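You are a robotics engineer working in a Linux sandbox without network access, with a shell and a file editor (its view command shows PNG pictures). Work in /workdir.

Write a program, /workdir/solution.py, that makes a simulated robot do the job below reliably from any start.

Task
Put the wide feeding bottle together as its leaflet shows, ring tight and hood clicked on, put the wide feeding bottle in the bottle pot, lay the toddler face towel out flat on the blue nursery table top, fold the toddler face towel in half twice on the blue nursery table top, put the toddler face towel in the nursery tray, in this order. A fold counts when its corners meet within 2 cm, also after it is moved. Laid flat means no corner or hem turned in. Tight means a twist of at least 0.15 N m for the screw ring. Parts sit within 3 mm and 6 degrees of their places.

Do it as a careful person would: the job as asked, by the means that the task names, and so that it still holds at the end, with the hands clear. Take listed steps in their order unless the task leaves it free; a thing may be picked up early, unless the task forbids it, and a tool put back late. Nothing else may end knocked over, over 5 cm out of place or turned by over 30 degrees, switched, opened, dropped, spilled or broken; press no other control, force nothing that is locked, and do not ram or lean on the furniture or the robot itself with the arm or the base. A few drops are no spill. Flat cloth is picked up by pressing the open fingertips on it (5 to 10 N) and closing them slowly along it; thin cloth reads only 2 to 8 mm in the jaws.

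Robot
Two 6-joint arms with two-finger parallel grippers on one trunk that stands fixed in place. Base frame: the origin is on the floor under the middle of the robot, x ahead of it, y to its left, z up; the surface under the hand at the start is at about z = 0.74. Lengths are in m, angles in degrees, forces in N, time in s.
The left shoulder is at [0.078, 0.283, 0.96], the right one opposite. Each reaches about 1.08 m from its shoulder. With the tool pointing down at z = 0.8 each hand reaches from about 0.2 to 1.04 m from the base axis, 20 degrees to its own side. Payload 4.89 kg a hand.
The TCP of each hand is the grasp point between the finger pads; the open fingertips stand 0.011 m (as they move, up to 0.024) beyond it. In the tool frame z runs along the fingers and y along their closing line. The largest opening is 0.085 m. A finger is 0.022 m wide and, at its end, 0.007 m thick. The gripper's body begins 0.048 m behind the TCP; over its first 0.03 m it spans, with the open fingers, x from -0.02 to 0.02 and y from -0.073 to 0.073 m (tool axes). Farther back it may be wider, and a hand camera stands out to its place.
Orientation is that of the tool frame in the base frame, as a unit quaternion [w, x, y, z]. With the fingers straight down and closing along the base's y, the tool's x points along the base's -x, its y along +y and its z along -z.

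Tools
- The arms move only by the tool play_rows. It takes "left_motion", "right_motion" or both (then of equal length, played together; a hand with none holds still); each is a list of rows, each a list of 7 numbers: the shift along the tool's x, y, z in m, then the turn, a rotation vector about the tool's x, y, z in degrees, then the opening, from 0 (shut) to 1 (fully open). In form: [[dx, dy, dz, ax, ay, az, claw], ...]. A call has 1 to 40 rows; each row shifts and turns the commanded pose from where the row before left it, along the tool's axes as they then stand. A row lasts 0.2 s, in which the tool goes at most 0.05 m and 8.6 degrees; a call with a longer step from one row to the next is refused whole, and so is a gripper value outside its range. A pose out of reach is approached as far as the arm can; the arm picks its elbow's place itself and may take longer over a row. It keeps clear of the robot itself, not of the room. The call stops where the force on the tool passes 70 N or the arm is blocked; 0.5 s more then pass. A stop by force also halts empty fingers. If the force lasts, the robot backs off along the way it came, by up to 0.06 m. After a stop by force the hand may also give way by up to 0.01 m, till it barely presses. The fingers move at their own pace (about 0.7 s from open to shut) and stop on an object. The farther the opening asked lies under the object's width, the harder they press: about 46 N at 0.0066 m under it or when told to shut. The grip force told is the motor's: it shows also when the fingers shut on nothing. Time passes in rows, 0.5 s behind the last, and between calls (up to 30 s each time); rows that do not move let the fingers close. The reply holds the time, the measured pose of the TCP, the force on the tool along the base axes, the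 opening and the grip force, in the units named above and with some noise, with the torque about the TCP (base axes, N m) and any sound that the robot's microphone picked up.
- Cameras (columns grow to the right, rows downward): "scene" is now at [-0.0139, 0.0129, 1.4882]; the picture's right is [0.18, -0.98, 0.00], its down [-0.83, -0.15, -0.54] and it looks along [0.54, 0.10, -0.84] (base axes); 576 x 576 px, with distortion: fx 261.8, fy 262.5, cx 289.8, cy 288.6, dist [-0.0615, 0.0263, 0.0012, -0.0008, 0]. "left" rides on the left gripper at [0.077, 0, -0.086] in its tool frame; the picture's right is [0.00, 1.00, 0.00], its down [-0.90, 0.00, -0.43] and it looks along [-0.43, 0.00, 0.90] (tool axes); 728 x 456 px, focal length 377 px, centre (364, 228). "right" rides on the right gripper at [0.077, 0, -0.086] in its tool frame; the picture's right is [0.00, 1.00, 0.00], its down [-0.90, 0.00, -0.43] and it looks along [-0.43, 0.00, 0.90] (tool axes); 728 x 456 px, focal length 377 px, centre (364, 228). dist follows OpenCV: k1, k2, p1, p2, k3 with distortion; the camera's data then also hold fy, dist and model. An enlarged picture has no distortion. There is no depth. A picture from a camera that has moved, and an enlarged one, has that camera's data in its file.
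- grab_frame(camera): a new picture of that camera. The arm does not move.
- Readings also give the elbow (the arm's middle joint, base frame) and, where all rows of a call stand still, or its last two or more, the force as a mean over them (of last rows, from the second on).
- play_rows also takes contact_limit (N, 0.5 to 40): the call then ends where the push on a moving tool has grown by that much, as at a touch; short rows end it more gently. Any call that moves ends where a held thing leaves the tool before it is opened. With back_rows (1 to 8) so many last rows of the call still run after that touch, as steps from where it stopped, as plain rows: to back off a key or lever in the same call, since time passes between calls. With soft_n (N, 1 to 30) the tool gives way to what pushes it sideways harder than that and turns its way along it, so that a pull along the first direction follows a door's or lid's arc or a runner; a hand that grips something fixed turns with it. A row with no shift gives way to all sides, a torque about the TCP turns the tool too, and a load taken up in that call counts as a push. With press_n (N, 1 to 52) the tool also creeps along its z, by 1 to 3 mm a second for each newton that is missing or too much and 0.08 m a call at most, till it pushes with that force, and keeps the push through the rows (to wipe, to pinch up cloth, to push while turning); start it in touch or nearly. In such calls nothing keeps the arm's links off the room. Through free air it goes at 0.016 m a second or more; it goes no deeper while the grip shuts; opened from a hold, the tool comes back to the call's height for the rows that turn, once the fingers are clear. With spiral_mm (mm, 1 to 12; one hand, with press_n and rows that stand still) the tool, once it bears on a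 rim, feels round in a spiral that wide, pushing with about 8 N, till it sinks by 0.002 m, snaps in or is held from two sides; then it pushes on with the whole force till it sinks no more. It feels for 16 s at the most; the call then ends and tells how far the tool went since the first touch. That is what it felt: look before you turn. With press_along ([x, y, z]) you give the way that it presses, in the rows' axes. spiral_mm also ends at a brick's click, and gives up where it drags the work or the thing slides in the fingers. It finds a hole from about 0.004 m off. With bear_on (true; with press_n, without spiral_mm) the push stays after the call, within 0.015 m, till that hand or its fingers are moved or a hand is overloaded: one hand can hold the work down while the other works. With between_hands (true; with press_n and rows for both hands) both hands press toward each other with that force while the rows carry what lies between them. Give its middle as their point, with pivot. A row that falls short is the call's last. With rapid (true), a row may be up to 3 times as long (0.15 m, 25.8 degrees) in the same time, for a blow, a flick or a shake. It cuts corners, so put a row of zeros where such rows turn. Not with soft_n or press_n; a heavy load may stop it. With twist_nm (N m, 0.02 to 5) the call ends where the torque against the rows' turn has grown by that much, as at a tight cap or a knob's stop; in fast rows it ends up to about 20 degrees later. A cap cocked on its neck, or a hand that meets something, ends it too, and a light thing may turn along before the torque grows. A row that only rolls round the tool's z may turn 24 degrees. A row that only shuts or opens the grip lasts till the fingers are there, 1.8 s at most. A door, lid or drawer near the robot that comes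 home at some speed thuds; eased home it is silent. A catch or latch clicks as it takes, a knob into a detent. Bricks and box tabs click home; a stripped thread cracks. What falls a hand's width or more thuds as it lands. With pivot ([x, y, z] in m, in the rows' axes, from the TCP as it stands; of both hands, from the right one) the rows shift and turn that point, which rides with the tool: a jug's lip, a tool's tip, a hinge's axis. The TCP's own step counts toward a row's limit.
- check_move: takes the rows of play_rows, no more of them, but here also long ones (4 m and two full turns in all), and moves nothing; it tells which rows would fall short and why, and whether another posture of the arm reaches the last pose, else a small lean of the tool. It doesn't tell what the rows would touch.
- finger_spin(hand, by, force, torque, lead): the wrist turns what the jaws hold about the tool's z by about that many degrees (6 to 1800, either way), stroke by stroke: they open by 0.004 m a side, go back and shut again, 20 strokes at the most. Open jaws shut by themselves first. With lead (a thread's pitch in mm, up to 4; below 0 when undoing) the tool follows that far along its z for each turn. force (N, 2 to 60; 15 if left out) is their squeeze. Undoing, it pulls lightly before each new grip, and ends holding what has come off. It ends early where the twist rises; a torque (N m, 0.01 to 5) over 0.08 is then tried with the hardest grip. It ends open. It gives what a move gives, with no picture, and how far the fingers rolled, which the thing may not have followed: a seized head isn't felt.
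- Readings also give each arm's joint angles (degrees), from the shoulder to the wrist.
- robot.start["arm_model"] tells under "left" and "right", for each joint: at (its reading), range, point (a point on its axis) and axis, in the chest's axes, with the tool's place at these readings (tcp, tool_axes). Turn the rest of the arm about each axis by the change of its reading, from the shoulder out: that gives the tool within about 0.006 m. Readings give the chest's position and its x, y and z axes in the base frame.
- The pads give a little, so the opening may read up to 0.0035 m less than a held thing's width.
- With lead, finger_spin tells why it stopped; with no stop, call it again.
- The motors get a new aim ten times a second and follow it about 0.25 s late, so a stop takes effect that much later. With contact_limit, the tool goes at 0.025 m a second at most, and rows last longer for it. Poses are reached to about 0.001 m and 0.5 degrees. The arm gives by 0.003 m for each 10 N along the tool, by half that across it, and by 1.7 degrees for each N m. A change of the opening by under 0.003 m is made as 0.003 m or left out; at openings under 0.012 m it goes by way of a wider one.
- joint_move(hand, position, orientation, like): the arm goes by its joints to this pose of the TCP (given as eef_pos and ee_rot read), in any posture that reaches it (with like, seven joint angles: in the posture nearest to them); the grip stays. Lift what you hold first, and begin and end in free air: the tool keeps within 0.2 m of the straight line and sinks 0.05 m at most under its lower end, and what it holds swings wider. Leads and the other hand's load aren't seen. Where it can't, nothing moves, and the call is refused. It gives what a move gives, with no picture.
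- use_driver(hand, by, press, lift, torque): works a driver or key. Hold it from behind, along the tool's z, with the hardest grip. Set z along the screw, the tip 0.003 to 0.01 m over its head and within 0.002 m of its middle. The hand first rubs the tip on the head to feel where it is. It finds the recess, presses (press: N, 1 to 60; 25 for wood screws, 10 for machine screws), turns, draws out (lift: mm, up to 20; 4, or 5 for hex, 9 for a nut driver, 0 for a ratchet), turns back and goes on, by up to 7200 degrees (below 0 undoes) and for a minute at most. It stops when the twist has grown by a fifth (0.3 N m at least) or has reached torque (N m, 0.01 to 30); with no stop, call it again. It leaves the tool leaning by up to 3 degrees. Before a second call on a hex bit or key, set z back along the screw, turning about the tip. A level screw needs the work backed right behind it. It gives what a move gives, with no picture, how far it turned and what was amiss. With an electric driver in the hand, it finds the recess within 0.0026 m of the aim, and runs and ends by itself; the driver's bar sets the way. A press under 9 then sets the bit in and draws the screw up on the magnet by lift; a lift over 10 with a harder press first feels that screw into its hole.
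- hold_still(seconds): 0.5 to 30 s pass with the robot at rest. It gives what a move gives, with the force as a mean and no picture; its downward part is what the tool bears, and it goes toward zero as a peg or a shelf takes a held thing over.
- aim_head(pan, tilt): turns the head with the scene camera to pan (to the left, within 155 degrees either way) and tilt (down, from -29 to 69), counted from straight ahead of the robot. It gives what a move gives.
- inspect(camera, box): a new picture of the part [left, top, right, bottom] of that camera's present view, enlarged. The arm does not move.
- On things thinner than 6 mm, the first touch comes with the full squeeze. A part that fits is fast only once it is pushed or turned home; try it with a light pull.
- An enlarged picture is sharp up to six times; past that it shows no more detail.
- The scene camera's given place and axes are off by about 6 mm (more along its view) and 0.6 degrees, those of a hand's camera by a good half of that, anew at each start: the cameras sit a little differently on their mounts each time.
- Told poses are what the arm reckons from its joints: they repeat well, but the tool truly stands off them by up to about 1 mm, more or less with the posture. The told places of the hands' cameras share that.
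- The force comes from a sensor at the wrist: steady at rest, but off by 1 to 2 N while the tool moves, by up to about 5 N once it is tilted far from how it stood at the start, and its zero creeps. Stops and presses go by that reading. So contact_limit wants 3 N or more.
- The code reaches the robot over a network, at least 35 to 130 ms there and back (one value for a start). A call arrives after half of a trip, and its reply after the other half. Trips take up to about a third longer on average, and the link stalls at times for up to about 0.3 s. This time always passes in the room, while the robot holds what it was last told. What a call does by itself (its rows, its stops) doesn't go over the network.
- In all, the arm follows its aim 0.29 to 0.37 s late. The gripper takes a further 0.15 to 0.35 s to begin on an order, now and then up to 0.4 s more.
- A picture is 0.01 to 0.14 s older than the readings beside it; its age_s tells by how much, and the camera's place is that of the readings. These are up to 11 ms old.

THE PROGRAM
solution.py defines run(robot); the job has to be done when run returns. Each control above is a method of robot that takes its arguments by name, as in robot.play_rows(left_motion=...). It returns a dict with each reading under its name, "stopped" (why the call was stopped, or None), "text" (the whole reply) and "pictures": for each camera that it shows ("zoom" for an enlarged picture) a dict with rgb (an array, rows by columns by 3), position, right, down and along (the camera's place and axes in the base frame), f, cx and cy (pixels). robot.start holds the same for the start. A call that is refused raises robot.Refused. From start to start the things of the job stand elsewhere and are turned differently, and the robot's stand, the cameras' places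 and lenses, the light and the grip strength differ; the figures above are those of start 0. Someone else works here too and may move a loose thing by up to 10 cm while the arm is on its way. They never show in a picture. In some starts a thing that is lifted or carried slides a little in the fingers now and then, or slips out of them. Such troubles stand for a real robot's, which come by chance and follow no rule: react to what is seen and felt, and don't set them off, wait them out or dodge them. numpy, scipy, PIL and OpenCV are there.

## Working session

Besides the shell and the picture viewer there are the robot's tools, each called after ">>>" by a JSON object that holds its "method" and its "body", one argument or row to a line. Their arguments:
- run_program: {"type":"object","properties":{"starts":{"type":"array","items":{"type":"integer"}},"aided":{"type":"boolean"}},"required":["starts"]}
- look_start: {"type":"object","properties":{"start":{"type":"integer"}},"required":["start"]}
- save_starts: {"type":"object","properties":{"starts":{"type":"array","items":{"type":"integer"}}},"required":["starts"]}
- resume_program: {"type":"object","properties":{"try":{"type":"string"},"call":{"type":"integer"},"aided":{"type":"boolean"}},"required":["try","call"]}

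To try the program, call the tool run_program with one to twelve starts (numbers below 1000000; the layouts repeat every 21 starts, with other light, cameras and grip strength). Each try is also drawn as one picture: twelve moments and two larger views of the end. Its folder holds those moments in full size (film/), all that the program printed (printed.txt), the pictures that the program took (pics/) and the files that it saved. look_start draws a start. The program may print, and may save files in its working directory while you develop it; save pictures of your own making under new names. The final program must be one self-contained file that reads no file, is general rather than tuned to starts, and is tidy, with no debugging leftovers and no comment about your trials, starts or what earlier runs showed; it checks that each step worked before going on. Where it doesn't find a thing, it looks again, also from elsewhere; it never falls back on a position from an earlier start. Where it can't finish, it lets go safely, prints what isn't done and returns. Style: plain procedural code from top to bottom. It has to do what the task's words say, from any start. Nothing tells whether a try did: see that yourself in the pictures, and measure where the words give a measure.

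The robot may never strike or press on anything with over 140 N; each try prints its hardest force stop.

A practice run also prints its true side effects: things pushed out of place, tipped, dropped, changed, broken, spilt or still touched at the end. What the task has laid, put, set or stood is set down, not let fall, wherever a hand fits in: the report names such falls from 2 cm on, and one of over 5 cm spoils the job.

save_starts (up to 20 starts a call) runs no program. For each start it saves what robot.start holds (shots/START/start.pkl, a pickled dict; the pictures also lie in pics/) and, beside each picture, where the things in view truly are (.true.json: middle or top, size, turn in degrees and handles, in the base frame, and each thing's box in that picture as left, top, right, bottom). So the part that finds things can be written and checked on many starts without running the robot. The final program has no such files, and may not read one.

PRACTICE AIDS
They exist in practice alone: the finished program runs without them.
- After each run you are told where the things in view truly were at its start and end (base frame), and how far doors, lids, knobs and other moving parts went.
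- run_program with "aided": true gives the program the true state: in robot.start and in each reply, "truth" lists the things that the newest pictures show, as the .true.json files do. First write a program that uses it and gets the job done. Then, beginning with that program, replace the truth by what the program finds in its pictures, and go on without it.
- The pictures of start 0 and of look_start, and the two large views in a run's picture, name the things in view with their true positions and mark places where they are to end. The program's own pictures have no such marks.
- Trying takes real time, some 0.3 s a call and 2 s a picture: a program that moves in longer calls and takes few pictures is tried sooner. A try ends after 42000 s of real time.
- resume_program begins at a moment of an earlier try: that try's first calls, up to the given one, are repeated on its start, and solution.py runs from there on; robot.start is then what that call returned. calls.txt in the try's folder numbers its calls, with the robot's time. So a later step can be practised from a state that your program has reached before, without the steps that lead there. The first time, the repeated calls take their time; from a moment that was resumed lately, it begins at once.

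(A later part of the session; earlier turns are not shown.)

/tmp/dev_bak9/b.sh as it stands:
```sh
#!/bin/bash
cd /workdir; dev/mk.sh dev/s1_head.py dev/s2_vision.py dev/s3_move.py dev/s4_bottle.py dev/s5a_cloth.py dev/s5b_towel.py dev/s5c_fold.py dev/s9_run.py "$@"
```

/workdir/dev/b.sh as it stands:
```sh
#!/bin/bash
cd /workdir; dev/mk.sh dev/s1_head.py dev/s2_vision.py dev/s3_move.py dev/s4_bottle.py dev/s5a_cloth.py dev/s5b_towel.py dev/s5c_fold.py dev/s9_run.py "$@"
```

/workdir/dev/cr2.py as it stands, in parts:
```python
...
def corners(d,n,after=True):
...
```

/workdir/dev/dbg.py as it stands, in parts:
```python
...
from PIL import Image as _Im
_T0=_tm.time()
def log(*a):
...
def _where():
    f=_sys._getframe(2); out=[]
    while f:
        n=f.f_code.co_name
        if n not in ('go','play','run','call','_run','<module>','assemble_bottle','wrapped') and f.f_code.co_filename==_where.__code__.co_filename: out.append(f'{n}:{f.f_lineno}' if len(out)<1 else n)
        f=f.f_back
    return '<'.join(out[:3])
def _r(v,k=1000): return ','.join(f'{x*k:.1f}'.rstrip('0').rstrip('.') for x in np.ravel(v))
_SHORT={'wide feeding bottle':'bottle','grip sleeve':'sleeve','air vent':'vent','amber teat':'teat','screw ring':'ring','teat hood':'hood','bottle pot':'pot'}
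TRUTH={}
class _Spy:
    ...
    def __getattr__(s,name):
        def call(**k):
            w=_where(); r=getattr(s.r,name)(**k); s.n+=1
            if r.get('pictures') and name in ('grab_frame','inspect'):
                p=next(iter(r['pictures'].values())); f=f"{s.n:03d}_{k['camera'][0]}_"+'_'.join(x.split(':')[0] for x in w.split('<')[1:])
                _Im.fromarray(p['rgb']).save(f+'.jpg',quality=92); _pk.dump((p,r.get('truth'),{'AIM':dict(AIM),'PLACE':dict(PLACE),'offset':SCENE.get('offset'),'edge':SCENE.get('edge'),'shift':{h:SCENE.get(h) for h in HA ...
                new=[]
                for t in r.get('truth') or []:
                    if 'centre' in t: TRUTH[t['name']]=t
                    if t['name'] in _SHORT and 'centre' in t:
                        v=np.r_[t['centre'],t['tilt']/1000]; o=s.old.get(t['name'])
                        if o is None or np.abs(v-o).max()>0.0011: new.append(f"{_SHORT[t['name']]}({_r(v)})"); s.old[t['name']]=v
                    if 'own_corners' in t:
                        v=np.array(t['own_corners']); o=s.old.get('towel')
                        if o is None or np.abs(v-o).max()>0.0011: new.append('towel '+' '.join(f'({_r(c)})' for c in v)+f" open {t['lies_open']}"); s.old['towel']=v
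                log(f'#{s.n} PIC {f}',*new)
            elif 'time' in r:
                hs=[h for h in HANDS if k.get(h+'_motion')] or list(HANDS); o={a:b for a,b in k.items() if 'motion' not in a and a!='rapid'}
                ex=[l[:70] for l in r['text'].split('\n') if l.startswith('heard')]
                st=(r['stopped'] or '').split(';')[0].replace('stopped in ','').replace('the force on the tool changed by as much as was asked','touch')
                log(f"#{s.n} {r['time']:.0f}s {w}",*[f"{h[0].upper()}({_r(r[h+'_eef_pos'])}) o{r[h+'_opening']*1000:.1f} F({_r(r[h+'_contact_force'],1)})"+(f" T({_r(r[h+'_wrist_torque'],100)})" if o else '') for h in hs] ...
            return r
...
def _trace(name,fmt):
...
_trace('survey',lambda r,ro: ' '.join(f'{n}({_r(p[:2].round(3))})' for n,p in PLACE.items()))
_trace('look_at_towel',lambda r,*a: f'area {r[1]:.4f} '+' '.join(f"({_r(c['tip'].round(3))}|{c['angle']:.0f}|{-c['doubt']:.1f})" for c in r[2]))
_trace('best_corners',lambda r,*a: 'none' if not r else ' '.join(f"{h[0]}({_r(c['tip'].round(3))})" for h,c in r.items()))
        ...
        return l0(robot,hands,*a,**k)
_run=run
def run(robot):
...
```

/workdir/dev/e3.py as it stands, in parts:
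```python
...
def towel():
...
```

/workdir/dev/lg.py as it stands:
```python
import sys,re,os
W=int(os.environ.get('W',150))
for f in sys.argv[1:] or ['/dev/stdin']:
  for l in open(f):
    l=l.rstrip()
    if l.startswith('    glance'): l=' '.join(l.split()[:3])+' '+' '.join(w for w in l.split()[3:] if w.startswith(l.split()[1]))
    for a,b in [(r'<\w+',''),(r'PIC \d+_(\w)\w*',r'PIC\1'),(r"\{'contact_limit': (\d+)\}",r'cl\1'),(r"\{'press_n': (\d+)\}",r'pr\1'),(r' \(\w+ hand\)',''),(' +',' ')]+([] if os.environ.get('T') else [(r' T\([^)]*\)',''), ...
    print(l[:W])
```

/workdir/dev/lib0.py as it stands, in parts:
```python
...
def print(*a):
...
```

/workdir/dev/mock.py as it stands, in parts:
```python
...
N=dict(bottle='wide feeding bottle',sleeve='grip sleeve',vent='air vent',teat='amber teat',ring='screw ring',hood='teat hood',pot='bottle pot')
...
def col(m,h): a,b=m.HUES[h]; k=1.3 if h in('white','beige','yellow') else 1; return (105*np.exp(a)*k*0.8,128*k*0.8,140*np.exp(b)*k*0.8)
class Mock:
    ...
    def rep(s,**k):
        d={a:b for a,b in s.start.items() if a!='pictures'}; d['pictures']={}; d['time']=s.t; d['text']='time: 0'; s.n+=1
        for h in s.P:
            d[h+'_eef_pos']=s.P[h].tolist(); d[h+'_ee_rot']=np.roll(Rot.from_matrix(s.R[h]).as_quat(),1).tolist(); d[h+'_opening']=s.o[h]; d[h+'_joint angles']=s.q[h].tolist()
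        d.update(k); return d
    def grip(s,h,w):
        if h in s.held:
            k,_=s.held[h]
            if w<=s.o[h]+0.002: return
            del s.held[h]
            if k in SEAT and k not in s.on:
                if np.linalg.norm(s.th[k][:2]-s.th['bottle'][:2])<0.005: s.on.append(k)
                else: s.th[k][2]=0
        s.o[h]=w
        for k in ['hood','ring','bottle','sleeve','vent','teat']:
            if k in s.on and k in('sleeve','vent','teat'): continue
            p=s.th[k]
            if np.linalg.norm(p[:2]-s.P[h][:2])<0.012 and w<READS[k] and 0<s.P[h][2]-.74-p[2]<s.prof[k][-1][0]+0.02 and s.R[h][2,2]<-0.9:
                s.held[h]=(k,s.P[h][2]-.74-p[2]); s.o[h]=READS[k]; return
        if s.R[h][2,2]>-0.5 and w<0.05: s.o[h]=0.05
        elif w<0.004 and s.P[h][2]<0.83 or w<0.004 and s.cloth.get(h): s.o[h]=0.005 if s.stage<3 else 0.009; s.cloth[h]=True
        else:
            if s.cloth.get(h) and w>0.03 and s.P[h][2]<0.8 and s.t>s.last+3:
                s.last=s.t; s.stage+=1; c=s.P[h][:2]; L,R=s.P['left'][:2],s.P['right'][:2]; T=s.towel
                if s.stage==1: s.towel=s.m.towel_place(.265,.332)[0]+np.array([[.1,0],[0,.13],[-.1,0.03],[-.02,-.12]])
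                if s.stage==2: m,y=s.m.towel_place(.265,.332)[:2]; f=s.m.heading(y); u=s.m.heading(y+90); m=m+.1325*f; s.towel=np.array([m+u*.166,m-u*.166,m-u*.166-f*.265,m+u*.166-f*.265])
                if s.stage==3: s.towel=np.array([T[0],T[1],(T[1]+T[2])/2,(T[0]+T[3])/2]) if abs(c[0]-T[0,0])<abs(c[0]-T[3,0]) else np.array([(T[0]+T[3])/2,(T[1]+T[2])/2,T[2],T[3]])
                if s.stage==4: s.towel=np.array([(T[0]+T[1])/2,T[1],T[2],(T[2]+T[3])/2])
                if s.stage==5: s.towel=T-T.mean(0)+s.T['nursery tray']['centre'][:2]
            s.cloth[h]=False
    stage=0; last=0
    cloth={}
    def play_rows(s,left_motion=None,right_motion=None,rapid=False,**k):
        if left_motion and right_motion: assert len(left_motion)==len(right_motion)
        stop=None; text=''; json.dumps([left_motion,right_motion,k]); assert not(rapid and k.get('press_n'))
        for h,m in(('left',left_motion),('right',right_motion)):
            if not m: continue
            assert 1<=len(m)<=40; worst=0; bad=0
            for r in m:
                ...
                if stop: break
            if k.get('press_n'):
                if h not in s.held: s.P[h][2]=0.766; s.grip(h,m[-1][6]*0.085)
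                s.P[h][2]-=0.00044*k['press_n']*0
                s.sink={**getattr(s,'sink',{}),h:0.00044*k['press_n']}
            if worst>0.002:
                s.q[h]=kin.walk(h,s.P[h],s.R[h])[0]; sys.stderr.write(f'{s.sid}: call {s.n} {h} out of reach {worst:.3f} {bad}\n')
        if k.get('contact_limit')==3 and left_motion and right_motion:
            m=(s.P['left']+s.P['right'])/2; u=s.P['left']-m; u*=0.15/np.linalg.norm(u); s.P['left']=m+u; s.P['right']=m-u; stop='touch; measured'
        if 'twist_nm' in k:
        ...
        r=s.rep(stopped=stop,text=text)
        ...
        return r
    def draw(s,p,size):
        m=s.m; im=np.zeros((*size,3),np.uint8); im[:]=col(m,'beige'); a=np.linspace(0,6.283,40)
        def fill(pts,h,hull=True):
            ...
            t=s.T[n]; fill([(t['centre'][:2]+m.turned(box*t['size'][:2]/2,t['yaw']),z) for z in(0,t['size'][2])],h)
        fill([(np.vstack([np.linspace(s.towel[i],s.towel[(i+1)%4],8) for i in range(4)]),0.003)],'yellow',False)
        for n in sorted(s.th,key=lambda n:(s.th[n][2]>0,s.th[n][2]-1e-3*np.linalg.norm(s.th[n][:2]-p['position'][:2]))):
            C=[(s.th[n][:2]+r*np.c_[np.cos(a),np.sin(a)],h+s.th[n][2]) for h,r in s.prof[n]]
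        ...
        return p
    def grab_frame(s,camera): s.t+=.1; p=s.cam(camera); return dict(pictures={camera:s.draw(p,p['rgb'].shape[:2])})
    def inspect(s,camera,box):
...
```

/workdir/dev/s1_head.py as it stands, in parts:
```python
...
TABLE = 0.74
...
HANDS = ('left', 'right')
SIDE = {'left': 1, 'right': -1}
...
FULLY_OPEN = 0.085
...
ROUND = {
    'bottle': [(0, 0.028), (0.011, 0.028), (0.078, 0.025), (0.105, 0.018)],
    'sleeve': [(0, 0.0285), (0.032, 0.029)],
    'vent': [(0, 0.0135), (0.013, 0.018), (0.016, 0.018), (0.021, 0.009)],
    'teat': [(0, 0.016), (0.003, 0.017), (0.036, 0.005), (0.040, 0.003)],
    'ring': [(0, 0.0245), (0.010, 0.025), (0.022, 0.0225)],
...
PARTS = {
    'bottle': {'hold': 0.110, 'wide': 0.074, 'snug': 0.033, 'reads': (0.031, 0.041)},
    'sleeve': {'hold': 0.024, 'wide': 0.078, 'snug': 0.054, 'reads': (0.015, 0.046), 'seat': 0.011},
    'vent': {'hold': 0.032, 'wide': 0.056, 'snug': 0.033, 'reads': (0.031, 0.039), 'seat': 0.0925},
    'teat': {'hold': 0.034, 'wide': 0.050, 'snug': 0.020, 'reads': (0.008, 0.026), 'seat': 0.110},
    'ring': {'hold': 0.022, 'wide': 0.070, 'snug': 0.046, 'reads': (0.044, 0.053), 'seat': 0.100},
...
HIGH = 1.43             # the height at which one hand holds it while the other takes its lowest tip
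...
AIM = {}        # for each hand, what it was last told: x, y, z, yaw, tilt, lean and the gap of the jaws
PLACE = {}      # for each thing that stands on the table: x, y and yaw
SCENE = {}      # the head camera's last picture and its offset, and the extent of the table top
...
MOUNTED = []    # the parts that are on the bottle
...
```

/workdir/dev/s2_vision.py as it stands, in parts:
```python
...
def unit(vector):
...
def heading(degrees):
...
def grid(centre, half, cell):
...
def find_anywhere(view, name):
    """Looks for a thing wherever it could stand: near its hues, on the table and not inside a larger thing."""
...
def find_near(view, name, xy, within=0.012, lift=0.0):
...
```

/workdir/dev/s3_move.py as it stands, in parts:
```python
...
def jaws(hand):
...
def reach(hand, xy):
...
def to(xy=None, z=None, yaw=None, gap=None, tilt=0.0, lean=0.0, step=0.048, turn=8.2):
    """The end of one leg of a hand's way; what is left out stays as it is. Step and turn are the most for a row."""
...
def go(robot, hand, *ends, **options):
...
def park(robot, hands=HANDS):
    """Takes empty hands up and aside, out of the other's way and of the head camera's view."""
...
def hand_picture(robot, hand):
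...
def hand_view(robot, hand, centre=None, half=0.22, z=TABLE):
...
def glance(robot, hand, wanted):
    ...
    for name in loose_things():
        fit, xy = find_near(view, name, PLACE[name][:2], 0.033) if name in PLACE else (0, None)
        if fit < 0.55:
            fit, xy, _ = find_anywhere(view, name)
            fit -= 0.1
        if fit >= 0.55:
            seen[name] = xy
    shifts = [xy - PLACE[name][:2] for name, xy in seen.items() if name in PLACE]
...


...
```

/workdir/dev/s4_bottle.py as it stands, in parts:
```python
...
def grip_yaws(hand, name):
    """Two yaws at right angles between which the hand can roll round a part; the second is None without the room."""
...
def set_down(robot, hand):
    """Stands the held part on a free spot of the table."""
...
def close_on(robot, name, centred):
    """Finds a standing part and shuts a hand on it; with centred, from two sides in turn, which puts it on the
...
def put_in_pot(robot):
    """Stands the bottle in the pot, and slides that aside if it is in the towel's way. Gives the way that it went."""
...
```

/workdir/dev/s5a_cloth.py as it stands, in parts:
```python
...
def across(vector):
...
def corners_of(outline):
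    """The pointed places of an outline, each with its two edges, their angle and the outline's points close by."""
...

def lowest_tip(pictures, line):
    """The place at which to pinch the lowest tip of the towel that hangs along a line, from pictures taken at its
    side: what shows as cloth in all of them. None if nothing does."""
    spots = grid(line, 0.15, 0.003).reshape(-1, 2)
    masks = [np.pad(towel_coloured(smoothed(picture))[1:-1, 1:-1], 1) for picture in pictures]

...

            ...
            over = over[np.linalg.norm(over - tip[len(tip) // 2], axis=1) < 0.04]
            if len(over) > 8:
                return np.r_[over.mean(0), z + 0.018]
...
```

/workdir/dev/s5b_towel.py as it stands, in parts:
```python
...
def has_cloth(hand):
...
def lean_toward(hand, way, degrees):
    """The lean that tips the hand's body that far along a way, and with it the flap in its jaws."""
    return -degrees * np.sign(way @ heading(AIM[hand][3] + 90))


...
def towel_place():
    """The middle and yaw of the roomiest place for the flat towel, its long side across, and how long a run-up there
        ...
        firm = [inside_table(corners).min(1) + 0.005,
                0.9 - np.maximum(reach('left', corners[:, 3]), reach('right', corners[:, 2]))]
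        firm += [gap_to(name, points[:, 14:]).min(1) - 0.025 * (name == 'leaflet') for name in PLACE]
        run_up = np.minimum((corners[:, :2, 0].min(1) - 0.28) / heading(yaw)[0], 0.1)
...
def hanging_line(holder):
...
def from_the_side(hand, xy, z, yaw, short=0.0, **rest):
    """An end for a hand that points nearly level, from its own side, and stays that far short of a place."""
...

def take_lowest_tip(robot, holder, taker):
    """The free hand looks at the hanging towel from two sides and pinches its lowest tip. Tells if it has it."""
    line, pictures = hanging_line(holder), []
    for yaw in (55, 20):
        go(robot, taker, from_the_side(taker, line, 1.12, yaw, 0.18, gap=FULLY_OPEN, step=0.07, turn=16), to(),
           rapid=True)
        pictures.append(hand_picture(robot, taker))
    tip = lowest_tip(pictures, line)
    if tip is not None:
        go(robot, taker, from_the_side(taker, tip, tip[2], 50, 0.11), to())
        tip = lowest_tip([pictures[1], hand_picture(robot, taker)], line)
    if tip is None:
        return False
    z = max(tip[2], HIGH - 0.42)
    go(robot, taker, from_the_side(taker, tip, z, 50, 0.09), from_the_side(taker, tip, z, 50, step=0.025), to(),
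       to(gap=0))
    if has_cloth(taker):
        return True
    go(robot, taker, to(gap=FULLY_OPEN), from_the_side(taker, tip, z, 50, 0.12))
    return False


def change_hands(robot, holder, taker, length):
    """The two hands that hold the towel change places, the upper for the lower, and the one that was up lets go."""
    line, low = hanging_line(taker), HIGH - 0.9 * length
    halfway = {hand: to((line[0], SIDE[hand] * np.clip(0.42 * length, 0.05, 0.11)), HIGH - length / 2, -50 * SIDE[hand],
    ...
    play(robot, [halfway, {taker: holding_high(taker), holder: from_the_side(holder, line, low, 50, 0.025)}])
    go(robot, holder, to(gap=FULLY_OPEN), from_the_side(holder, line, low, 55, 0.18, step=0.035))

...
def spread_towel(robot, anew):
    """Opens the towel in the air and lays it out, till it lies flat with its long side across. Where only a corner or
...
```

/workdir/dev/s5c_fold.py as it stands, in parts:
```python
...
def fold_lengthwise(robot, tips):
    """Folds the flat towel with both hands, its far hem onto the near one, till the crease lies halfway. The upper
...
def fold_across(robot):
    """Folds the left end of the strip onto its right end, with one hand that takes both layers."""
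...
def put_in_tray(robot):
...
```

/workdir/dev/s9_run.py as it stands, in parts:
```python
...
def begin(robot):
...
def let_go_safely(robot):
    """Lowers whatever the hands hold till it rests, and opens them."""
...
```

```bash
cd /workdir; python3 - <<'E'
p='dev/s3_move.py'; s=open(p).read()
s=s.replace('''        fit, xy = find_near(view, name, PLACE[name][:2], 0.033) if name in PLACE else (0, None)
        if fit < 0.55:
            fit, xy, _ = find_anywhere(view, name)
            fit -= 0.1
        if fit >= 0.55:
''','''        least = 0.35 if name == 'pot' and 'bottle' in MOUNTED else 0.55
        fit, xy = find_near(view, name, PLACE[name][:2], 0.033) if name in PLACE else (0, None)
        if fit < least:
            fit, xy, _ = find_anywhere(view, name)
            fit -= 0.1
        if fit >= least:
''')
open(p,'w').write(s)

p='dev/dbg.py'; s=open(p).read()
s=s.replace("_T0=_tm.time()","_T0=_tm.time(); CAP=5400")
s=s.replace("            w=_where(); r=","            if _tm.time()-_T0>CAP: raise RuntimeError('wall cap')\n            w=_where(); r=")
s=s.replace("'_run','<module>'","'_run','hand_picture','<module>'")
a=s.index("_trace('look_at_towel'"); b=s.index("_run=run")
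s=s[:a]+'''_trace('look_at_towel',lambda r,*a: f'area {r[1]:.4f} '+' '.join(f"({_r(c['tip'].round(3))}|{c['angle']:.0f})" for c in corners_of(r[0])))
_trace('corner_below',lambda r,ro,h,e,*a: 'none' if not r else f"d({_r(r['tip']-e)}) {r['angle']:.0f}")
_trace('outermost',lambda r,c,w: f"({_r(r)}) way({_r(w,100)})")
_trace('lowest_tip',lambda r,*a: 'none' if r is None else f"({_r(r.round(3))})")
_trace('hem_shows',lambda r,v,c,t: f"({_r(c['tip'].round(3))}|{c['angle']:.0f}) {r:.3f}")
_trace('fold_gauge',lambda r,ro,h,w: 'none' if r is None else f"{h[0]} front,back,side {_r(np.round(r,3))} d {1000*(r[0]+r[1]):.0f}")
_trace('draw_taut',lambda r,*a: f'{r:.3f}')
_trace('change_hands',lambda r,ro,h,t,l: f'length {l:.3f}')
_trace('towel_place',lambda r: f'at ({_r(r[0].round(3))}) yaw {r[1]} run {r[2]*1000:.0f}' if _sys._getframe(2).f_code.co_name=='draw_out' else '')
_trace('box_of',lambda r,o: f"{_r(np.linalg.norm(r[[2,1]]-r[0],axis=1))} fill {cv2.contourArea(o.astype(np.float32))/np.linalg.norm(r[[2,1]]-r[0],axis=1).prod():.2f}")
for _n in('fold_lengthwise','fold_across','put_in_tray','way_aside','take_diagonal','pinch_corners'): _trace(_n,lambda r,*a: f'=> {r}'.replace('array',''))
def shot(robot,hands=(),box=[190,150,450,410]):
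    robot.inspect(camera='scene',box=box)
    for h in hands: hand_view(robot,h)
def _stages():
    global pinch,let_go,draw_taut,has_cloth
    p0,l0,d0=pinch,let_go,draw_taut
    def pinch(robot,grips,*a,**k):
        r=p0(robot,grips,*a,**k)
        if _sys._getframe(1).f_code.co_name not in('pinch_middle',): shot(robot,grips)
        return r
    def let_go(robot,hands,*a,**k):
        if _sys._getframe(1).f_code.co_name in('fold_lengthwise','lay_folded','lay_flat'): shot(robot,hands)
        return l0(robot,hands,*a,**k)
    def draw_taut(robot,*a):
        r=d0(robot,*a); shot(robot,box=[150,40,450,340]); return r
'''+s[b:]
open(p,'w').write(s)

p='dev/mock.py'; s=open(p).read()
a=s.index("        if s.R[h][2,2]>-0.5 and w<0.05"); b=s.index("    stage=0; last=0")
s=s[:a]+'''        S=s.stack()
        if 'tighten_ring' in S and h=='left' and w<0.05: s.o[h]=0.05
        elif w<0.004 and (s.P[h][2]<0.83 or s.cloth.get(h) or 'take_lowest_tip' in S):
            if not s.cloth.get(h): s.hang=.2 if 'pinch_middle' in S else .385; s.t0=s.t
            s.o[h]=0.009 if 'put_in_tray' in S or 'fold_across' in S else 0.004; s.cloth[h]=True
        else:
            if s.cloth.get(h) and w>0.03 and s.t>s.last+2:
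                s.last=s.t; T=s.towel
                if 'lay_flat' in S: m,y=s.m.towel_place()[:2]; f=s.m.heading(y); u=s.m.heading(y+90); m=m+.1325*f; s.towel=np.array([m+u*.166,m-u*.166,m-u*.166-f*.265,m+u*.166-f*.265])
                if 'fold_lengthwise' in S: s.towel=np.array([(T[0]+T[3])/2,(T[1]+T[2])/2,T[2],T[3]]); s.part=None
                if 'fold_across' in S: s.towel=np.array([(T[0]+T[1])/2,T[1],T[2],(T[2]+T[3])/2]); s.part=None
                if 'lay_folded' in S: s.towel=T-T.mean(0)+s.T['nursery tray']['centre'][:2]
            s.cloth[h]=False
    def stack(s):
        f=sys._getframe(); out=[]
        while f: out.append(f.f_code.co_name); f=f.f_back
        return out
'''+s[b:]
s=s.replace("u*=0.15/np.linalg.norm(u)","u*=(0.19 if 'take_long_hem' in s.stack() else 0.15)/np.linalg.norm(u)")
s=s.replace('''        fill([(np.vstack([np.linspace(s.towel[i],s.towel[(i+1)%4],8) for i in range(4)]),0.003)],'yellow',False)
''','''        S=s.stack(); T=s.towel
        if 'take_long_hem' in S and all(s.cloth.values()):
            L,R=s.P['left'][:2],s.P['right'][:2]; u=m.unit(L-R); f=-m.across(u); c=(L+R)/2
            T=s.towel=np.array([L,R,c-.047*u-.17*f,c-.13*f,c+.047*u-.17*f])
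        if 'fold_gauge' in S:
            if 'fold_across' in S: T=np.array([(T[0]+T[1])/2,T[1],T[2],(T[2]+T[3])/2])
            else: x=(s.P['left'][:2]+s.P['right'][:2]-T[2]-T[3])/2@m.unit(T[0]-T[3]); k=.5+(x-.042)/2/.265; T=np.array([T[3]+k*(T[0]-T[3]),T[2]+k*(T[1]-T[2]),T[2],T[3]])
        if 'take_lowest_tip' in S:
            s.cloth={h:s.cloth.get(h) for h in s.P}; P=s.P[[h for h in s.P if s.cloth[h]][0]]; C=P[:2]+.05*np.c_[np.cos(a),np.sin(a)]
            fill([(P[None,:2],P[2]-.74),(C,P[2]-.74-s.hang+.06),(P[None,:2]+.02,P[2]-.74-s.hang)],'yellow')
        else: fill([(np.vstack([np.linspace(T[i-1],T[i],8) for i in range(len(T))]),0.003)],'yellow',False)
''')
s=s.replace("    def draw(s,p,size):\n        m=s.m; im=np.zeros((*size,3),np.uint8); im[:]=col(m,'beige')","    def draw(s,p,size):\n        m=s.m; im=np.zeros((*size,3),np.uint8); im[:]=col(m,'beige')")
s=s.replace("d['text']='time: 0'; s.n+=1","d['text']='time: 0'; s.n+=1")
s=s.replace("return dict(pictures={camera:s.draw(p,p['rgb'].shape[:2])})","return dict(pictures={camera:s.draw(p,p['rgb'].shape[:2])},truth=[dict(name=v,centre=[*s.th[k][:2],.76],tilt=0,foot_top_z=s.T[v]['foot_top_z']) for k,v in N.items()])")
open(p,'w').write(s)
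E
cat > dev/x6.py <<'E'
def clear_parts(robot):
    tray=PLACE['tray'][:2]; fast=dict(step=0.13,turn=20)
    names={v:k for k,v in _SHORT.items()}
    for i,n in enumerate(['sleeve','vent','teat','ring','hood']):
        t=TRUTH.get(names[n]); c=np.array(t['centre'][:2]) if t else PLACE[n][:2]
        h='right' if reach('right',c)<0.86 else 'left'
        park(robot,[o for o in HANDS if o!=h]); z=TABLE+PARTS[n]['hold']; yaw=grip_yaws(h,n)[0]
        d=np.array([SCENE['edge'][0]+0.17+0.065*i,tray[1]-0.21 if h=='right' else PLACE['basket'][1]+0.22])
        go(robot,h,to(c,0.91,yaw,PARTS[n]['wide'],**fast),to(),to(z=z,step=0.05),to(),to(gap=0),to(z=0.92,step=0.08),to(d,0.92,0,**fast),to(),to(z=z+0.004,step=0.06),to(),to(gap=0.08),to(z=0.91,step=0.08),rapid=True)
        MOUNTED.append(n); PLACE.pop(n,None)
    h=close_on(robot,'bottle',False)[0]
    if h=='left':
        set_down(robot,h); close_on(robot,'bottle',False)
    ROUND['bottle']+=[(0.159,0.0125)]
    return put_in_pot(robot)
STOP=None
def experiment(robot):
    global CAP
    CAP=2700
    _stages()
    begin(robot)
    clear_parts(robot); log('CLEARED')
    try:
        tips=spread_towel(robot,False); log('FLAT')
        if fold_lengthwise(robot,tips) and fold_across(robot) and put_in_tray(robot): log('TOWEL DONE')
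    except GiveUp as e:
        log('GIVEUP',e); print('GIVEUP',e); let_go_safely(robot)
    park(robot); shot(robot)
E
dev/b.sh dev/dbg.py dev/x6.py; time python3 dev/mock.py 0; W=170 python3 dev/lg.py /tmp/mock/0/log.txt | sed -n '/CLEARED/,$p' | head -150
```

```text
0 done 85 calls 216 s []
CLEARED
#23 54s park:377 R(450,-520,1060) o75.0 F0
#24 PICs bottle(346.1,-207.8,760,0) pot(346.1,-207.8,760,0)
 survey leaflet(754,170) tray(594,-212) basket(528,512) pot(344,-206)
#25 PICs
 look_at_towel area 0.0193 (460,406|90) (599,407|90) (598,544|90) (461,543|90)
 box_of 139,139 fill 1.00
#26 PICs
 survey leaflet(754,170) tray(594,-212) basket(528,512) pot(344,-206)
#27 PICs
 look_at_towel area 0.0177 (440,389|90) (572,388|89) (573,521|88) (441,521|89)
#28 56s hover:1126 L(526.3,465,940) o65.0 F0
#29 58s hover:1129 L(526.3,465,860) o65.0 F0
#30 PICl
#31 62s pinch_middle:1194 L(526.3,465,780) o65.0 F0 cl5
#32 63s pinch:1136 L(526.3,465,780) o65.0 F0
#33 65s pinch:1140 L(526.3,465,766) o65.0 F7 pr7
#34 67s pinch:1145 L(526.3,465,766) o4.0 F7 pr7
#35 69s pinch:1146 L(526.3,465,778) o4.0 F0
#36 70s take_diagonal:1278 R(450,-520,1060) o85.0 F0
#37 74s take_diagonal:1280 L(580,70,1430) o4.0 F0
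#38 77s take_lowest_tip:1247 R(476.8,-77.4,1120) o85.0 F0
#39 PICr
#40 79s take_lowest_tip:1247 R(410.9,8.4,1120) o85.0 F0
#41 PICr
 lowest_tip (520,25,1225)
#42 81s take_lowest_tip:1252 R(449.2,-59.7,1225) o85.0 F0
#43 PICr
 lowest_tip (527,26,1237)
#44 83s take_lowest_tip:1257 R(527.4,25.9,1237) o4.0 F0
#45 85s change_hands:1270 L(563.9,-50.8,1245.6) o4.0 F0 R(580,-70,1430) o4.0 F0
#46 87s change_hands:1271 L(476.8,77.4,1245.6) o85.0 F0
 change_hands length 0.205
#47 88s take_lowest_tip:1247 L(476.8,77.4,1120) o85.0 F0
#48 PICl
#49 90s take_lowest_tip:1247 L(410.9,-8.4,1120) o85.0 F0
#50 PICl
 lowest_tip (594,-58,1066)
#51 92s take_lowest_tip:1252 L(523.5,26.8,1066) o85.0 F0
#52 PICl
 lowest_tip (592,-57,1066)
#53 94s take_lowest_tip:1257 L(591.9,-57.5,1066) o4.0 F0
 take_diagonal => True
#54 98s draw_taut:1309 L(512.5,305.7,1170) o4.0 F0 R(512.5,-38.7,1170) o4.0 F0
#55 101s draw_taut:1311 L(512.5,323.5,1170) o4.0 F0 R(512.5,-56.5,1170) o4.0 F0 cl3 touch
 draw_taut 0.380
#56 PICs
 towel_place at (513,134) yaw 0 run 100
#57 107s draw_out:1320 L(580,319.5,820) o4.0 F0 R(580,-52.5,820) o4.0 F0
#58 PICs
 hem_shows (412,179|89) 0.000
 hem_shows (411,86|88) 0.000
#59 109s let_go:1153 L(580,319.5,925) o65.0 F0
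#60 111s hover:1126 L(433.6,173.3,940) o65.0 F0
#61 113s hover:1129 L(433.6,173.3,820) o65.0 F0
#62 PICl
 corner_below d(0.2,1.3) 88
#63 115s pinch:1136 L(433.8,174.6,776) o65.0 F0
#64 116s pinch:1140 L(433.8,174.6,766) o65.0 F7 pr7
#65 119s pinch:1145 L(456.4,193.6,766) o4.0 F7 pr7
#66 120s pinch:1146 L(456.4,193.6,778) o4.0 F0
#67 PICs
#68 PICl
 pinch_corners => True
#69 123s lay_flat:1352 L(485.3,228.7,1090) o4.0 F0 R(545.4,-24.7,1090) o4.0 F0
#70 125s draw_taut:1309 L(512.5,263.7,1170) o4.0 F0 R(512.5,3.3,1170) o4.0 F0
#71 130s draw_taut:1311 L(512.5,283.5,1170) o4.0 F0 R(512.5,-16.5,1170) o4.0 F0 cl3 touch
 draw_taut 0.300
#72 PICs
 towel_place at (513,134) yaw 0 run 100
#73 137s draw_out:1320 L(615,281,780) o4.0 F0 R(615,-14,780) o4.0 F0
#74 PICs
#75 PICl
#76 PICr
#77 140s let_go:1153 L(630.4,281,925) o50.0 F0 R(630.4,-14,925) o50.0 F0
#78 142s park:377 L(450,520,1060) o50.0 F0 R(450,-520,1060) o50.0 F0
#79 PICs
 survey leaflet(754,170) tray(594,-212) basket(528,512) pot(344,-206)
#80 PICs
 look_at_towel area 0.0869 (380,-31|91) (643,-31|91) (643,298|89) (381,298|90)
 box_of 264,332 fill 0.99
FLAT
#81 144s hover:1126 L(630.1,319.5,940) o65.0 F0 R(630.5,-53.1,940) o65.0 F0
#82 146s hover:1129 L(630.1,279.5,820) o65.0 F0 R(630.5,-13.1,820) o65.0 F0
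#83 PICl
 corner_below d(1.7,0.2) 90
#84 PICr
 corner_below d(1.4,-0.6) 89
 outermost (644.6,298.5) way(-100,0.1)
 outermost (644.8,-32.2) way(-100,0.1)
#85 148s pinch:1136 L(632.1,280.5,773) o65.0 F0 R(632.3,-14.1,773) o65.0 F0
#86 149s pinch:1140 L(632.1,280.5,766) o65.0 F7 R(632.3,-14.1,766) o65.0 F7 pr7
#87 152s pinch:1145 L(602.6,280.5,766) o4.0 F7 R(602.8,-14.1,766) o4.0 F7 pr7
#88 153s pinch:1146 L(602.6,280.5,778) o4.0 F0 R(602.8,-14.1,778) o4.0 F0
#89 PICs
#90 PICl
#91 PICr
#92 156s follow:1422 L(497.5,274.2,831.6) o4.0 F0 R(497.1,-23.1,831.6) o4.0 F0
#93 PICl
 corner_below d(0.9,0.8) 90
#94 PICr
 corner_below d(1.7,-0.7) 90
 outermost (380.9,298.8) way(-100,0.1)
 outermost (381.1,-31.9) way(-100,0.1)
#95 158s follow:1422 L(440.9,271.8,779) o4.0 F0 R(441.1,-28.9,779) o4.0 F0
#96 PICl
 fold_gauge l front,back,side 60,80,27 d 140
#97 PICr
 fold_gauge r front,back,side 61,79,3 d 140
#98 160s swing_over:1441 L(428.5,271.8,779) o4.0 F0 R(428.7,-28.9,779) o4.0 F0
#99 PICl
 fold_gauge l front,back,side 48,86,26 d 134
#100 PICr
 fold_gauge r front,back,side 48,86,2 d 134
#101 162s fold_lengthwise:1471 L(420.5,271.8,784) o4.0 F0 R(420.7,-28.9,784) o4.0 F0
#102 PICs
#103 PICl
#104 PICr
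#105 165s let_go:1153 L(401.5,271.8,925) o75.0 F0 R(401.7,-28.9,925) o75.0 F0
 fold_lengthwise => True
#106 166s park:377 L(450,520,1060) o75.0 F0 R(450,-520,1060) o75.0 F0
#107 PICs
 survey leaflet(754,170) tray(594,-212) basket(528,512) pot(344,-206)
#108 PICs
 look_at_towel area 0.0428 (379,-32|92) (506,-32|92) (508,296|91) (379,296|91)
 box_of 131,329 fill 0.99
#109 168s hover:1126 L(436,282,940) o70.0 F0
#110 170s hover:1129 L(436,282,830) o70.0 F0
#111 PICl
 corner_below d(4.9,1.8) 90
 outermost (381,299) way(0,-100)
 outermost (381,299) way(0,-100)
#112 172s pinch:1136 L(440,284,776) o70.0 F0
#113 174s pinch:1140 L(440,284,766) o70.0 F7 pr7
#114 176s pinch:1145 L(440,252,766) o9.0 F7 pr7
#115 178s pinch:1146 L(440,252,778) o9.0 F0
#116 PICs
#117 PICl
#118 181s follow:1422 L(434.1,106.4,862.7) o9.0 F0
#119 PICl
 corner_below d(3.1,1.1) 90
 outermost (380,-32) way(0,-100)
#120 183s follow:1422 L(434,28,792) o9.0 F0
#121 PICl
 fold_gauge l front,back,side 60,104,53 d 164
#122 185s swing_over:1441 L(434.9,22,792) o9.0 F0
#123 PICl
 fold_gauge l front,back,side 54,110,54 d 164
#124 187s let_go:1153 L(434.9,22,925) o65.0 F0
 fold_across => True
real	0m6.584s
user	0m6.502s
sys	0m0.319s
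```

```bash
cd /workdir; python3 - <<'E'
p='dev/s5a_cloth.py'; s=open(p).read()
s=s.replace('''def lowest_tip(pictures, line):
    """The place at which to pinch the lowest tip of the towel that hangs along a line, from pictures taken at its
    side: what shows as cloth in all of them. None if nothing does."""
    spots = grid(line, 0.15, 0.003).reshape(-1, 2)
''','''def lowest_tip(pictures, spots):
    """The place at which to pinch the lowest tip of the towel that hangs over the given spots, by what shows as cloth
    in all the pictures. None if nothing does."""
''').replace("if len(over) > 8:","if len(over) > 4:")
open(p,'w').write(s)
p='dev/s5b_towel.py'; s=open(p).read()
a=s.index("def take_lowest_tip"); b=s.index("def change_hands")
s=s[:a]+'''def take_lowest_tip(robot, holder, taker):
    """The free hand sees how far the towel hangs down, looks at its lowest tip from two sides with the camera level
    with it, and pinches it. Tells if it has it."""
    line = hanging_line(holder)

    def look(z, yaw):
        end = from_the_side(taker, line, z, yaw, 0.17, gap=FULLY_OPEN, step=0.07, turn=16)
        go(robot, taker, end, to(), rapid=True)
        return hand_picture(robot, taker)

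    tip = lowest_tip([look(1.12, 52)], line + np.outer(np.arange(-0.12, 0.12, 0.002), heading(90 - 52 * SIDE[taker])))
    if tip is not None:
        tip = lowest_tip([look(tip[2] + 0.045, yaw) for yaw in (15, 52)], grid(line, 0.12, 0.003).reshape(-1, 2))
    if tip is None:
        return False
    z = max(tip[2], HIGH - 0.42)
    go(robot, taker, from_the_side(taker, tip, z, 52, 0.09), from_the_side(taker, tip, z, 52, step=0.025), to(),
       to(gap=0))
    if has_cloth(taker):
        return True
    go(robot, taker, to(gap=FULLY_OPEN), from_the_side(taker, tip, z, 52, 0.12))
    return False


'''+s[b:]
s=s.replace("from_the_side(holder, line, low, 55, 0.18, step=0.035)","from_the_side(holder, line, low, 52, 0.17, step=0.035)")
open(p,'w').write(s)
p='dev/dbg.py'; s=open(p).read()
s=s.replace("    def draw_taut(robot,*a):","""    global take_lowest_tip
    t0=take_lowest_tip
    def take_lowest_tip(robot,h,t):
        r=t0(robot,h,t); shot(robot,box=[170,0,430,260]); hand_picture(robot,t); return r
    def draw_taut(robot,*a):""")
open(p,'w').write(s)
E
dev/b.sh dev/dbg.py dev/x6.py; python3 dev/mock.py 0 ; grep -E "lowest|length" /tmp/mock/0/log.txt | grep -v "#"; python3 dev/mock.py 1 3 7 9 13 18; for s in 1 3 7 9 13 18; do grep -E "way_aside|towel_place|DONE|GIVE|Error" /tmp/mock/$s/log.txt | tr '\n' ' ' | cut -c1-330; echo; done
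```

```text
0 done 85 calls 216 s []
    lowest_tip (582,69,1240)
    lowest_tip (596,85,1252)
    change_hands length 0.179
    lowest_tip (593,-60,1069)
    lowest_tip (594,-58,1066)
    fold_lengthwise => True
1 done 89 calls 223 s []
3 done 83 calls 209 s []
7 done 85 calls 219 s []
9 done 85 calls 220 s []
13 done 96 calls 233 s []
18 done 91 calls 224 s []
    way_aside => [([ 0.47883333, -0.10816667]), ([ 0.44872475, -0.10816667]), ([ 0.44872475, -0.25816667])]     towel_place at (631,92) yaw 0 run 100     towel_place at (631,92) yaw 0 run 100 TOWEL DONE 

    way_aside => None     towel_place at (489,51) yaw 0 run 77     towel_place at (489,51) yaw 0 run 77 TOWEL DONE 

    way_aside => [([ 0.47133333, -0.09683333]), ([ 0.44906108, -0.09683333]), ([ 0.44906108, -0.37683333])]     towel_place at (610,-34) yaw 0 run 100     towel_place at (610,-34) yaw 0 run 100 TOWEL DONE 

    way_aside => [([0.42666667, 0.091     ]), ([0.3472664, 0.091    ]), ([ 0.3472664, -0.199    ])]     towel_place at (506,144) yaw 0 run 94     towel_place at (506,144) yaw 0 run 94 TOWEL DONE 

    way_aside => [([ 0.29666667, -0.12216667]), ([ 0.29502393, -0.12216667]), ([ 0.29502393, -0.19216667])]     towel_place at (467,150) yaw 0 run 55     towel_place at (467,150) yaw 0 run 55 TOWEL DONE 

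    way_aside => None     towel_place at (699,46) yaw 0 run 100     towel_place at (699,46) yaw 0 run 100 TOWEL DONE 
13: call 73 left out of reach 0.013 (array([0.37 , 0.288, 0.798]), array([ -1.,  17.,   0., 164., 206.,  90., -91.]))
```

```bash
cd /workdir; python3 - <<'E'
p='dev/s5b_towel.py'; s=open(p).read()
s=s.replace('''                0.9 - np.maximum(reach('left', corners[:, 3]), reach('right', corners[:, 2]))]
''','''                0.9 - np.maximum(reach('left', corners[:, 3]), reach('right', corners[:, 2])),
                np.minimum(reach('left', corners[:, 0]), reach('right', corners[:, 1])) - 0.29]
''')
s=s.replace('''    """The lean that tips the hand's body that far along a way, and with it the flap in its jaws."""
''','''    """The lean that tips the hand's body that far along a way, and with it the flap in its jaws; less where the arm is
    already folded close."""
    degrees = np.clip(220 * (reach(hand, AIM[hand]) - 0.25), 0, degrees)
''')
open(p,'w').write(s)
E
sed -i 's/CAP=2700/CAP=1900/' dev/x6.py; dev/b.sh dev/dbg.py dev/x6.py; python3 dev/mock.py 13; grep towel_place /tmp/mock/13/log.txt
```

```text
13 done 96 calls 234 s []
    towel_place at (507,118) yaw 10 run 69
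    towel_place at (507,118) yaw 10 run 69
```

>>> {"method": "run_program", "body": {
  "starts": [0,3,7,13],
  "aided": true
}}

```text
start 0: the program ran to its end; ended at 216 s after 124 calls; force stops 0; side effects: face towel is still touched; picture: runs/025_start0/film.png
truly, at the start (base frame, m): wide feeding bottle middle [0.593, -0.027, 0.792], turned 84.0 degrees; grip sleeve middle [0.658, 0.096, 0.756], turned 127.0 degrees; air vent middle [0.541, 0.263, 0.75], turned -76.0 degrees; amber teat middle [0.475, 0.199, 0.76], turned 114.0 degrees; screw ring middle [0.519, 0.11, 0.751], turned -159.0 degrees; teat hood middle [0.421, -0.03, 0.766], turned 76.0 degrees; bottle pot top [0.368, -0.138, 0.744], turned -108.0 degrees; toddler face towel middle [0.53, 0.475, 0.767], its own corners [[0.61, 0.503, 0.776], [0.62, 0.433, 0.747], [0.601, 0.451, 0.76], [0.464, 0.573, 0.747]], 26% lying open; blue nursery table top top [0.655, 0.15, 0.74], turned -90.0 degrees; nursery tray top [0.592, -0.212, 0.744], turned -98.0 degrees; nursery tray middle [0.592, -0.212, 0.757], turned -98.0 degrees; bottle pot middle [0.368, -0.138, 0.77], turned -108.0 degrees; bottle leaflet middle [0.854, 0.161, 0.873], turned -97.0 degrees; small towel basket middle [0.531, 0.512, 0.762], turned -113.0 degrees
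truly, at the end (base frame, m): wide feeding bottle middle [0.334, -0.209, 0.796], turned 82.0 degrees; grip sleeve middle [0.454, -0.418, 0.756], turned -170.0 degrees; air vent middle [0.518, -0.419, 0.75], turned -77.0 degrees; amber teat middle [0.582, -0.42, 0.76], turned 108.0 degrees; screw ring middle [0.634, -0.409, 0.751], turned -160.0 degrees; teat hood middle [0.71, -0.417, 0.766], turned 78.0 degrees; bottle pot top [0.335, -0.204, 0.744], turned -100.0 degrees; toddler face towel middle [0.593, 0.059, 1.382], its own corners [[0.67, -0.009, 1.389], [0.628, -0.012, 1.327], [0.595, 0.008, 1.435], [0.649, 0.099, 1.284]], 17% lying open; blue nursery table top top [0.655, 0.15, 0.74], turned -90.0 degrees; nursery tray top [0.592, -0.212, 0.744], turned -98.0 degrees; bottle pot middle [0.335, -0.204, 0.77], turned -100.0 degrees
6, in play
    READING.update(robot.play_rows(**rows, **options))
                   ~~~~~~~~~~~~~~~^^^^^^^^^^^^^^^^^^^
  File "solution.py", line 1611, in call
    if _tm.time()-_T0>CAP: raise RuntimeError('wall cap')
                           ^^^^^^^^^^^^^^^^^^^^^^^^^^^^^^
RuntimeError: wall cap

start 3: the program ran to its end; ended at 218 s after 132 calls; force stops 0; side effects: none; picture: runs/025_start3/film.png
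truly, at the start (base frame, m): wide feeding bottle middle [0.548, -0.04, 0.792], turned -22.0 degrees; grip sleeve middle [0.379, 0.013, 0.756], turned -171.0 degrees; air vent middle [0.401, 0.107, 0.75], turned 40.0 degrees; amber teat middle [0.636, -0.035, 0.76], turned -139.0 degrees; screw ring middle [0.634, 0.053, 0.751], turned -6.0 degrees; teat hood middle [0.358, -0.114, 0.766], turned -170.0 degrees; bottle pot top [0.35, -0.272, 0.744], turned -108.0 degrees; toddler face towel middle [0.528, 0.325, 0.766], its own corners [[0.611, 0.353, 0.776], [0.62, 0.283, 0.748], [0.602, 0.301, 0.761], [0.463, 0.423, 0.747]], 26% lying open; blue nursery table top top [0.655, 0.0, 0.74], turned -90.0 degrees; nursery tray top [0.56, -0.245, 0.744], turned -87.0 degrees; nursery tray middle [0.56, -0.245, 0.757], turned -87.0 degrees; small towel basket middle [0.551, 0.349, 0.762], turned -91.0 degrees; bottle pot middle [0.35, -0.272, 0.77], turned -108.0 degrees; bottle leaflet middle [0.809, -0.04, 0.873], turned -90.0 degrees
truly, at the end (base frame, m): wide feeding bottle middle [0.35, -0.271, 0.796], turned -22.0 degrees; grip sleeve middle [0.463, -0.447, 0.756], turned -169.0 degrees; air vent middle [0.527, -0.445, 0.75], turned 41.0 degrees; amber teat middle [0.591, -0.447, 0.76], turned 164.0 degrees; screw ring middle [0.658, -0.447, 0.751], turned 80.0 degrees; teat hood middle [0.728, -0.451, 0.766], turned -169.0 degrees; bottle pot top [0.35, -0.272, 0.744], turned -108.0 degrees; toddler face towel middle [0.444, 0.048, 0.747], its own corners [[0.377, -0.12, 0.75], [0.369, -0.11, 0.745], [0.391, 0.224, 0.747], [0.396, 0.209, 0.753]], 52% lying open; blue nursery table top top [0.655, 0.0, 0.74], turned -90.0 degrees; nursery tray top [0.56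, -0.245, 0.744], turned -87.0 degrees; small towel basket middle [0.551, 0.349, 0.762], turned -91.0 degrees; bottle pot middle [0.35, -0.272, 0.77], turned -108.0 degrees; nursery tray middle [0.56, -0.245, 0.757], turned -87.0 degrees

start 7: the program ran to its end; ended at 216 s after 114 calls; force stops 0; side effects: face towel is still touched; picture: runs/025_start7/film.png
truly, at the start (base frame, m): wide feeding bottle middle [0.579, -0.139, 0.792], turned 69.0 degrees; grip sleeve middle [0.663, -0.11, 0.756], turned 1.0 degrees; air vent middle [0.819, -0.039, 0.75], turned 159.0 degrees; amber teat middle [0.68, 0.145, 0.76], turned -166.0 degrees; screw ring middle [0.609, 0.038, 0.751], turned -44.0 degrees; teat hood middle [0.76, -0.115, 0.766], turned 153.0 degrees; bottle pot top [0.471, -0.097, 0.744], turned -41.0 degrees; toddler face towel middle [0.635, 0.322, 0.773], its own corners [[0.711, 0.352, 0.775], [0.72, 0.281, 0.748], [0.706, 0.307, 0.757], [0.556, 0.393, 0.743]], 24% lying open; blue nursery table top top [0.755, 0.0, 0.74], turned -90.0 degrees; nursery tray top [0.77, -0.372, 0.744], turned -95.0 degrees; nursery tray middle [0.77, -0.372, 0.757], turned -95.0 degrees; small towel basket middle [0.714, 0.306, 0.762], turned -88.0 degrees; bottle pot middle [0.471, -0.097, 0.77], turned -41.0 degrees
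truly, at the end (base frame, m): wide feeding bottle middle [0.441, -0.377, 0.796], turned 76.0 degrees; toddler face towel middle [0.636, -0.022, 0.743], its own corners [[0.536, 0.161, 0.743], [0.794, 0.123, 0.747], [0.742, -0.201, 0.757], [0.484, -0.172, 0.751]], 99% lying open; blue nursery table top top [0.755, 0.0, 0.74], turned -90.0 degrees; nursery tray top [0.77, -0.372, 0.744], turned -95.0 degrees; nursery tray middle [0.77, -0.372, 0.757], turned -95.0 degrees; small towel basket middle [0.714, 0.306, 0.762], turned -88.0 degrees; bottle leaflet middle [0.969, -0.007, 0.873], turned -94.0 degrees; bottle pot middle [0.442, -0.374, 0.77], turned -36.0 degrees
6, in play
    READING.update(robot.play_rows(**rows, **options))
                   ~~~~~~~~~~~~~~~^^^^^^^^^^^^^^^^^^^
  File "solution.py", line 1611, in call
    if _tm.time()-_T0>CAP: raise RuntimeError('wall cap')
                           ^^^^^^^^^^^^^^^^^^^^^^^^^^^^^^
RuntimeError: wall cap

start 13: the program ran to its end; ended at 71 s after 34 calls; force stops 0; side effects: none; picture: runs/025_start13/film.png
truly, at the start (base frame, m): wide feeding bottle middle [0.59, 0.302, 0.792], turned -22.0 degrees; grip sleeve middle [0.383, 0.132, 0.756], turned -32.0 degrees; air vent middle [0.571, 0.199, 0.75], turned 162.0 degrees; amber teat middle [0.515, 0.082, 0.76], turned -68.0 degrees; screw ring middle [0.617, 0.083, 0.751], turned 99.0 degrees; teat hood middle [0.283, 0.066, 0.766], turned -74.0 degrees; bottle pot top [0.297, -0.122, 0.744], turned -78.0 degrees; toddler face towel middle [0.48, 0.478, 0.769], its own corners [[0.56, 0.504, 0.776], [0.57, 0.432, 0.748], [0.554, 0.455, 0.77], [0.408, 0.574, 0.747]], 25% lying open; blue nursery table top top [0.605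, 0.15, 0.74], turned -90.0 degrees; nursery tray top [0.595, -0.189, 0.744], turned -79.0 degrees; nursery tray middle [0.595, -0.189, 0.757], turned -79.0 degrees; small towel basket middle [0.482, 0.52, 0.762], turned -99.0 degrees; bottle pot middle [0.297, -0.122, 0.77], turned -78.0 degrees; bottle leaflet middle [0.804, 0.209, 0.873], turned -81.0 degrees
truly, at the end (base frame, m): wide feeding bottle middle [0.615, 0.371, 0.766], turned -24.0 degrees; grip sleeve middle [0.41, -0.397, 0.756], turned -33.0 degrees; air vent middle [0.474, -0.399, 0.75], turned 146.0 degrees; amber teat middle [0.539, -0.396, 0.76], turned -75.0 degrees; screw ring middle [0.605, -0.398, 0.751], turned 100.0 degrees; teat hood middle [0.668, -0.396, 0.766], turned -75.0 degrees; bottle pot top [0.297, -0.122, 0.744], turned -78.0 degrees; toddler face towel middle [0.48, 0.478, 0.769], its own corners [[0.56, 0.504, 0.776], [0.57, 0.432, 0.748], [0.554, 0.455, 0.77], [0.408, 0.574, 0.747]], 25% lying open; blue nursery table top top [0.605, 0.15, 0.74], turned -90.0 degrees; nursery tray top [0.595, -0.189, 0.744], turned -79.0 degrees; nursery tray middle [0.595, -0.189, 0.757], turned -79.0 degrees; small towel basket middle [0.482, 0.52, 0.762], turned -99.0 degrees; bottle pot middle [0.297, -0.122, 0.77], turned -78.0 degrees
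ottle',False)
                       ~~~~~~~~^^^^^^^^^^^^^^^^^^^^^^
  File "solution.py", line 596, in close_on
    search(robot, name)
    ~~~~~~^^^^^^^^^^^^^
  File "solution.py", line 498, in search
    raise GiveUp(f'the {name} is not to be seen')
<run_path>.GiveUp: the bottle is not to be seen
```

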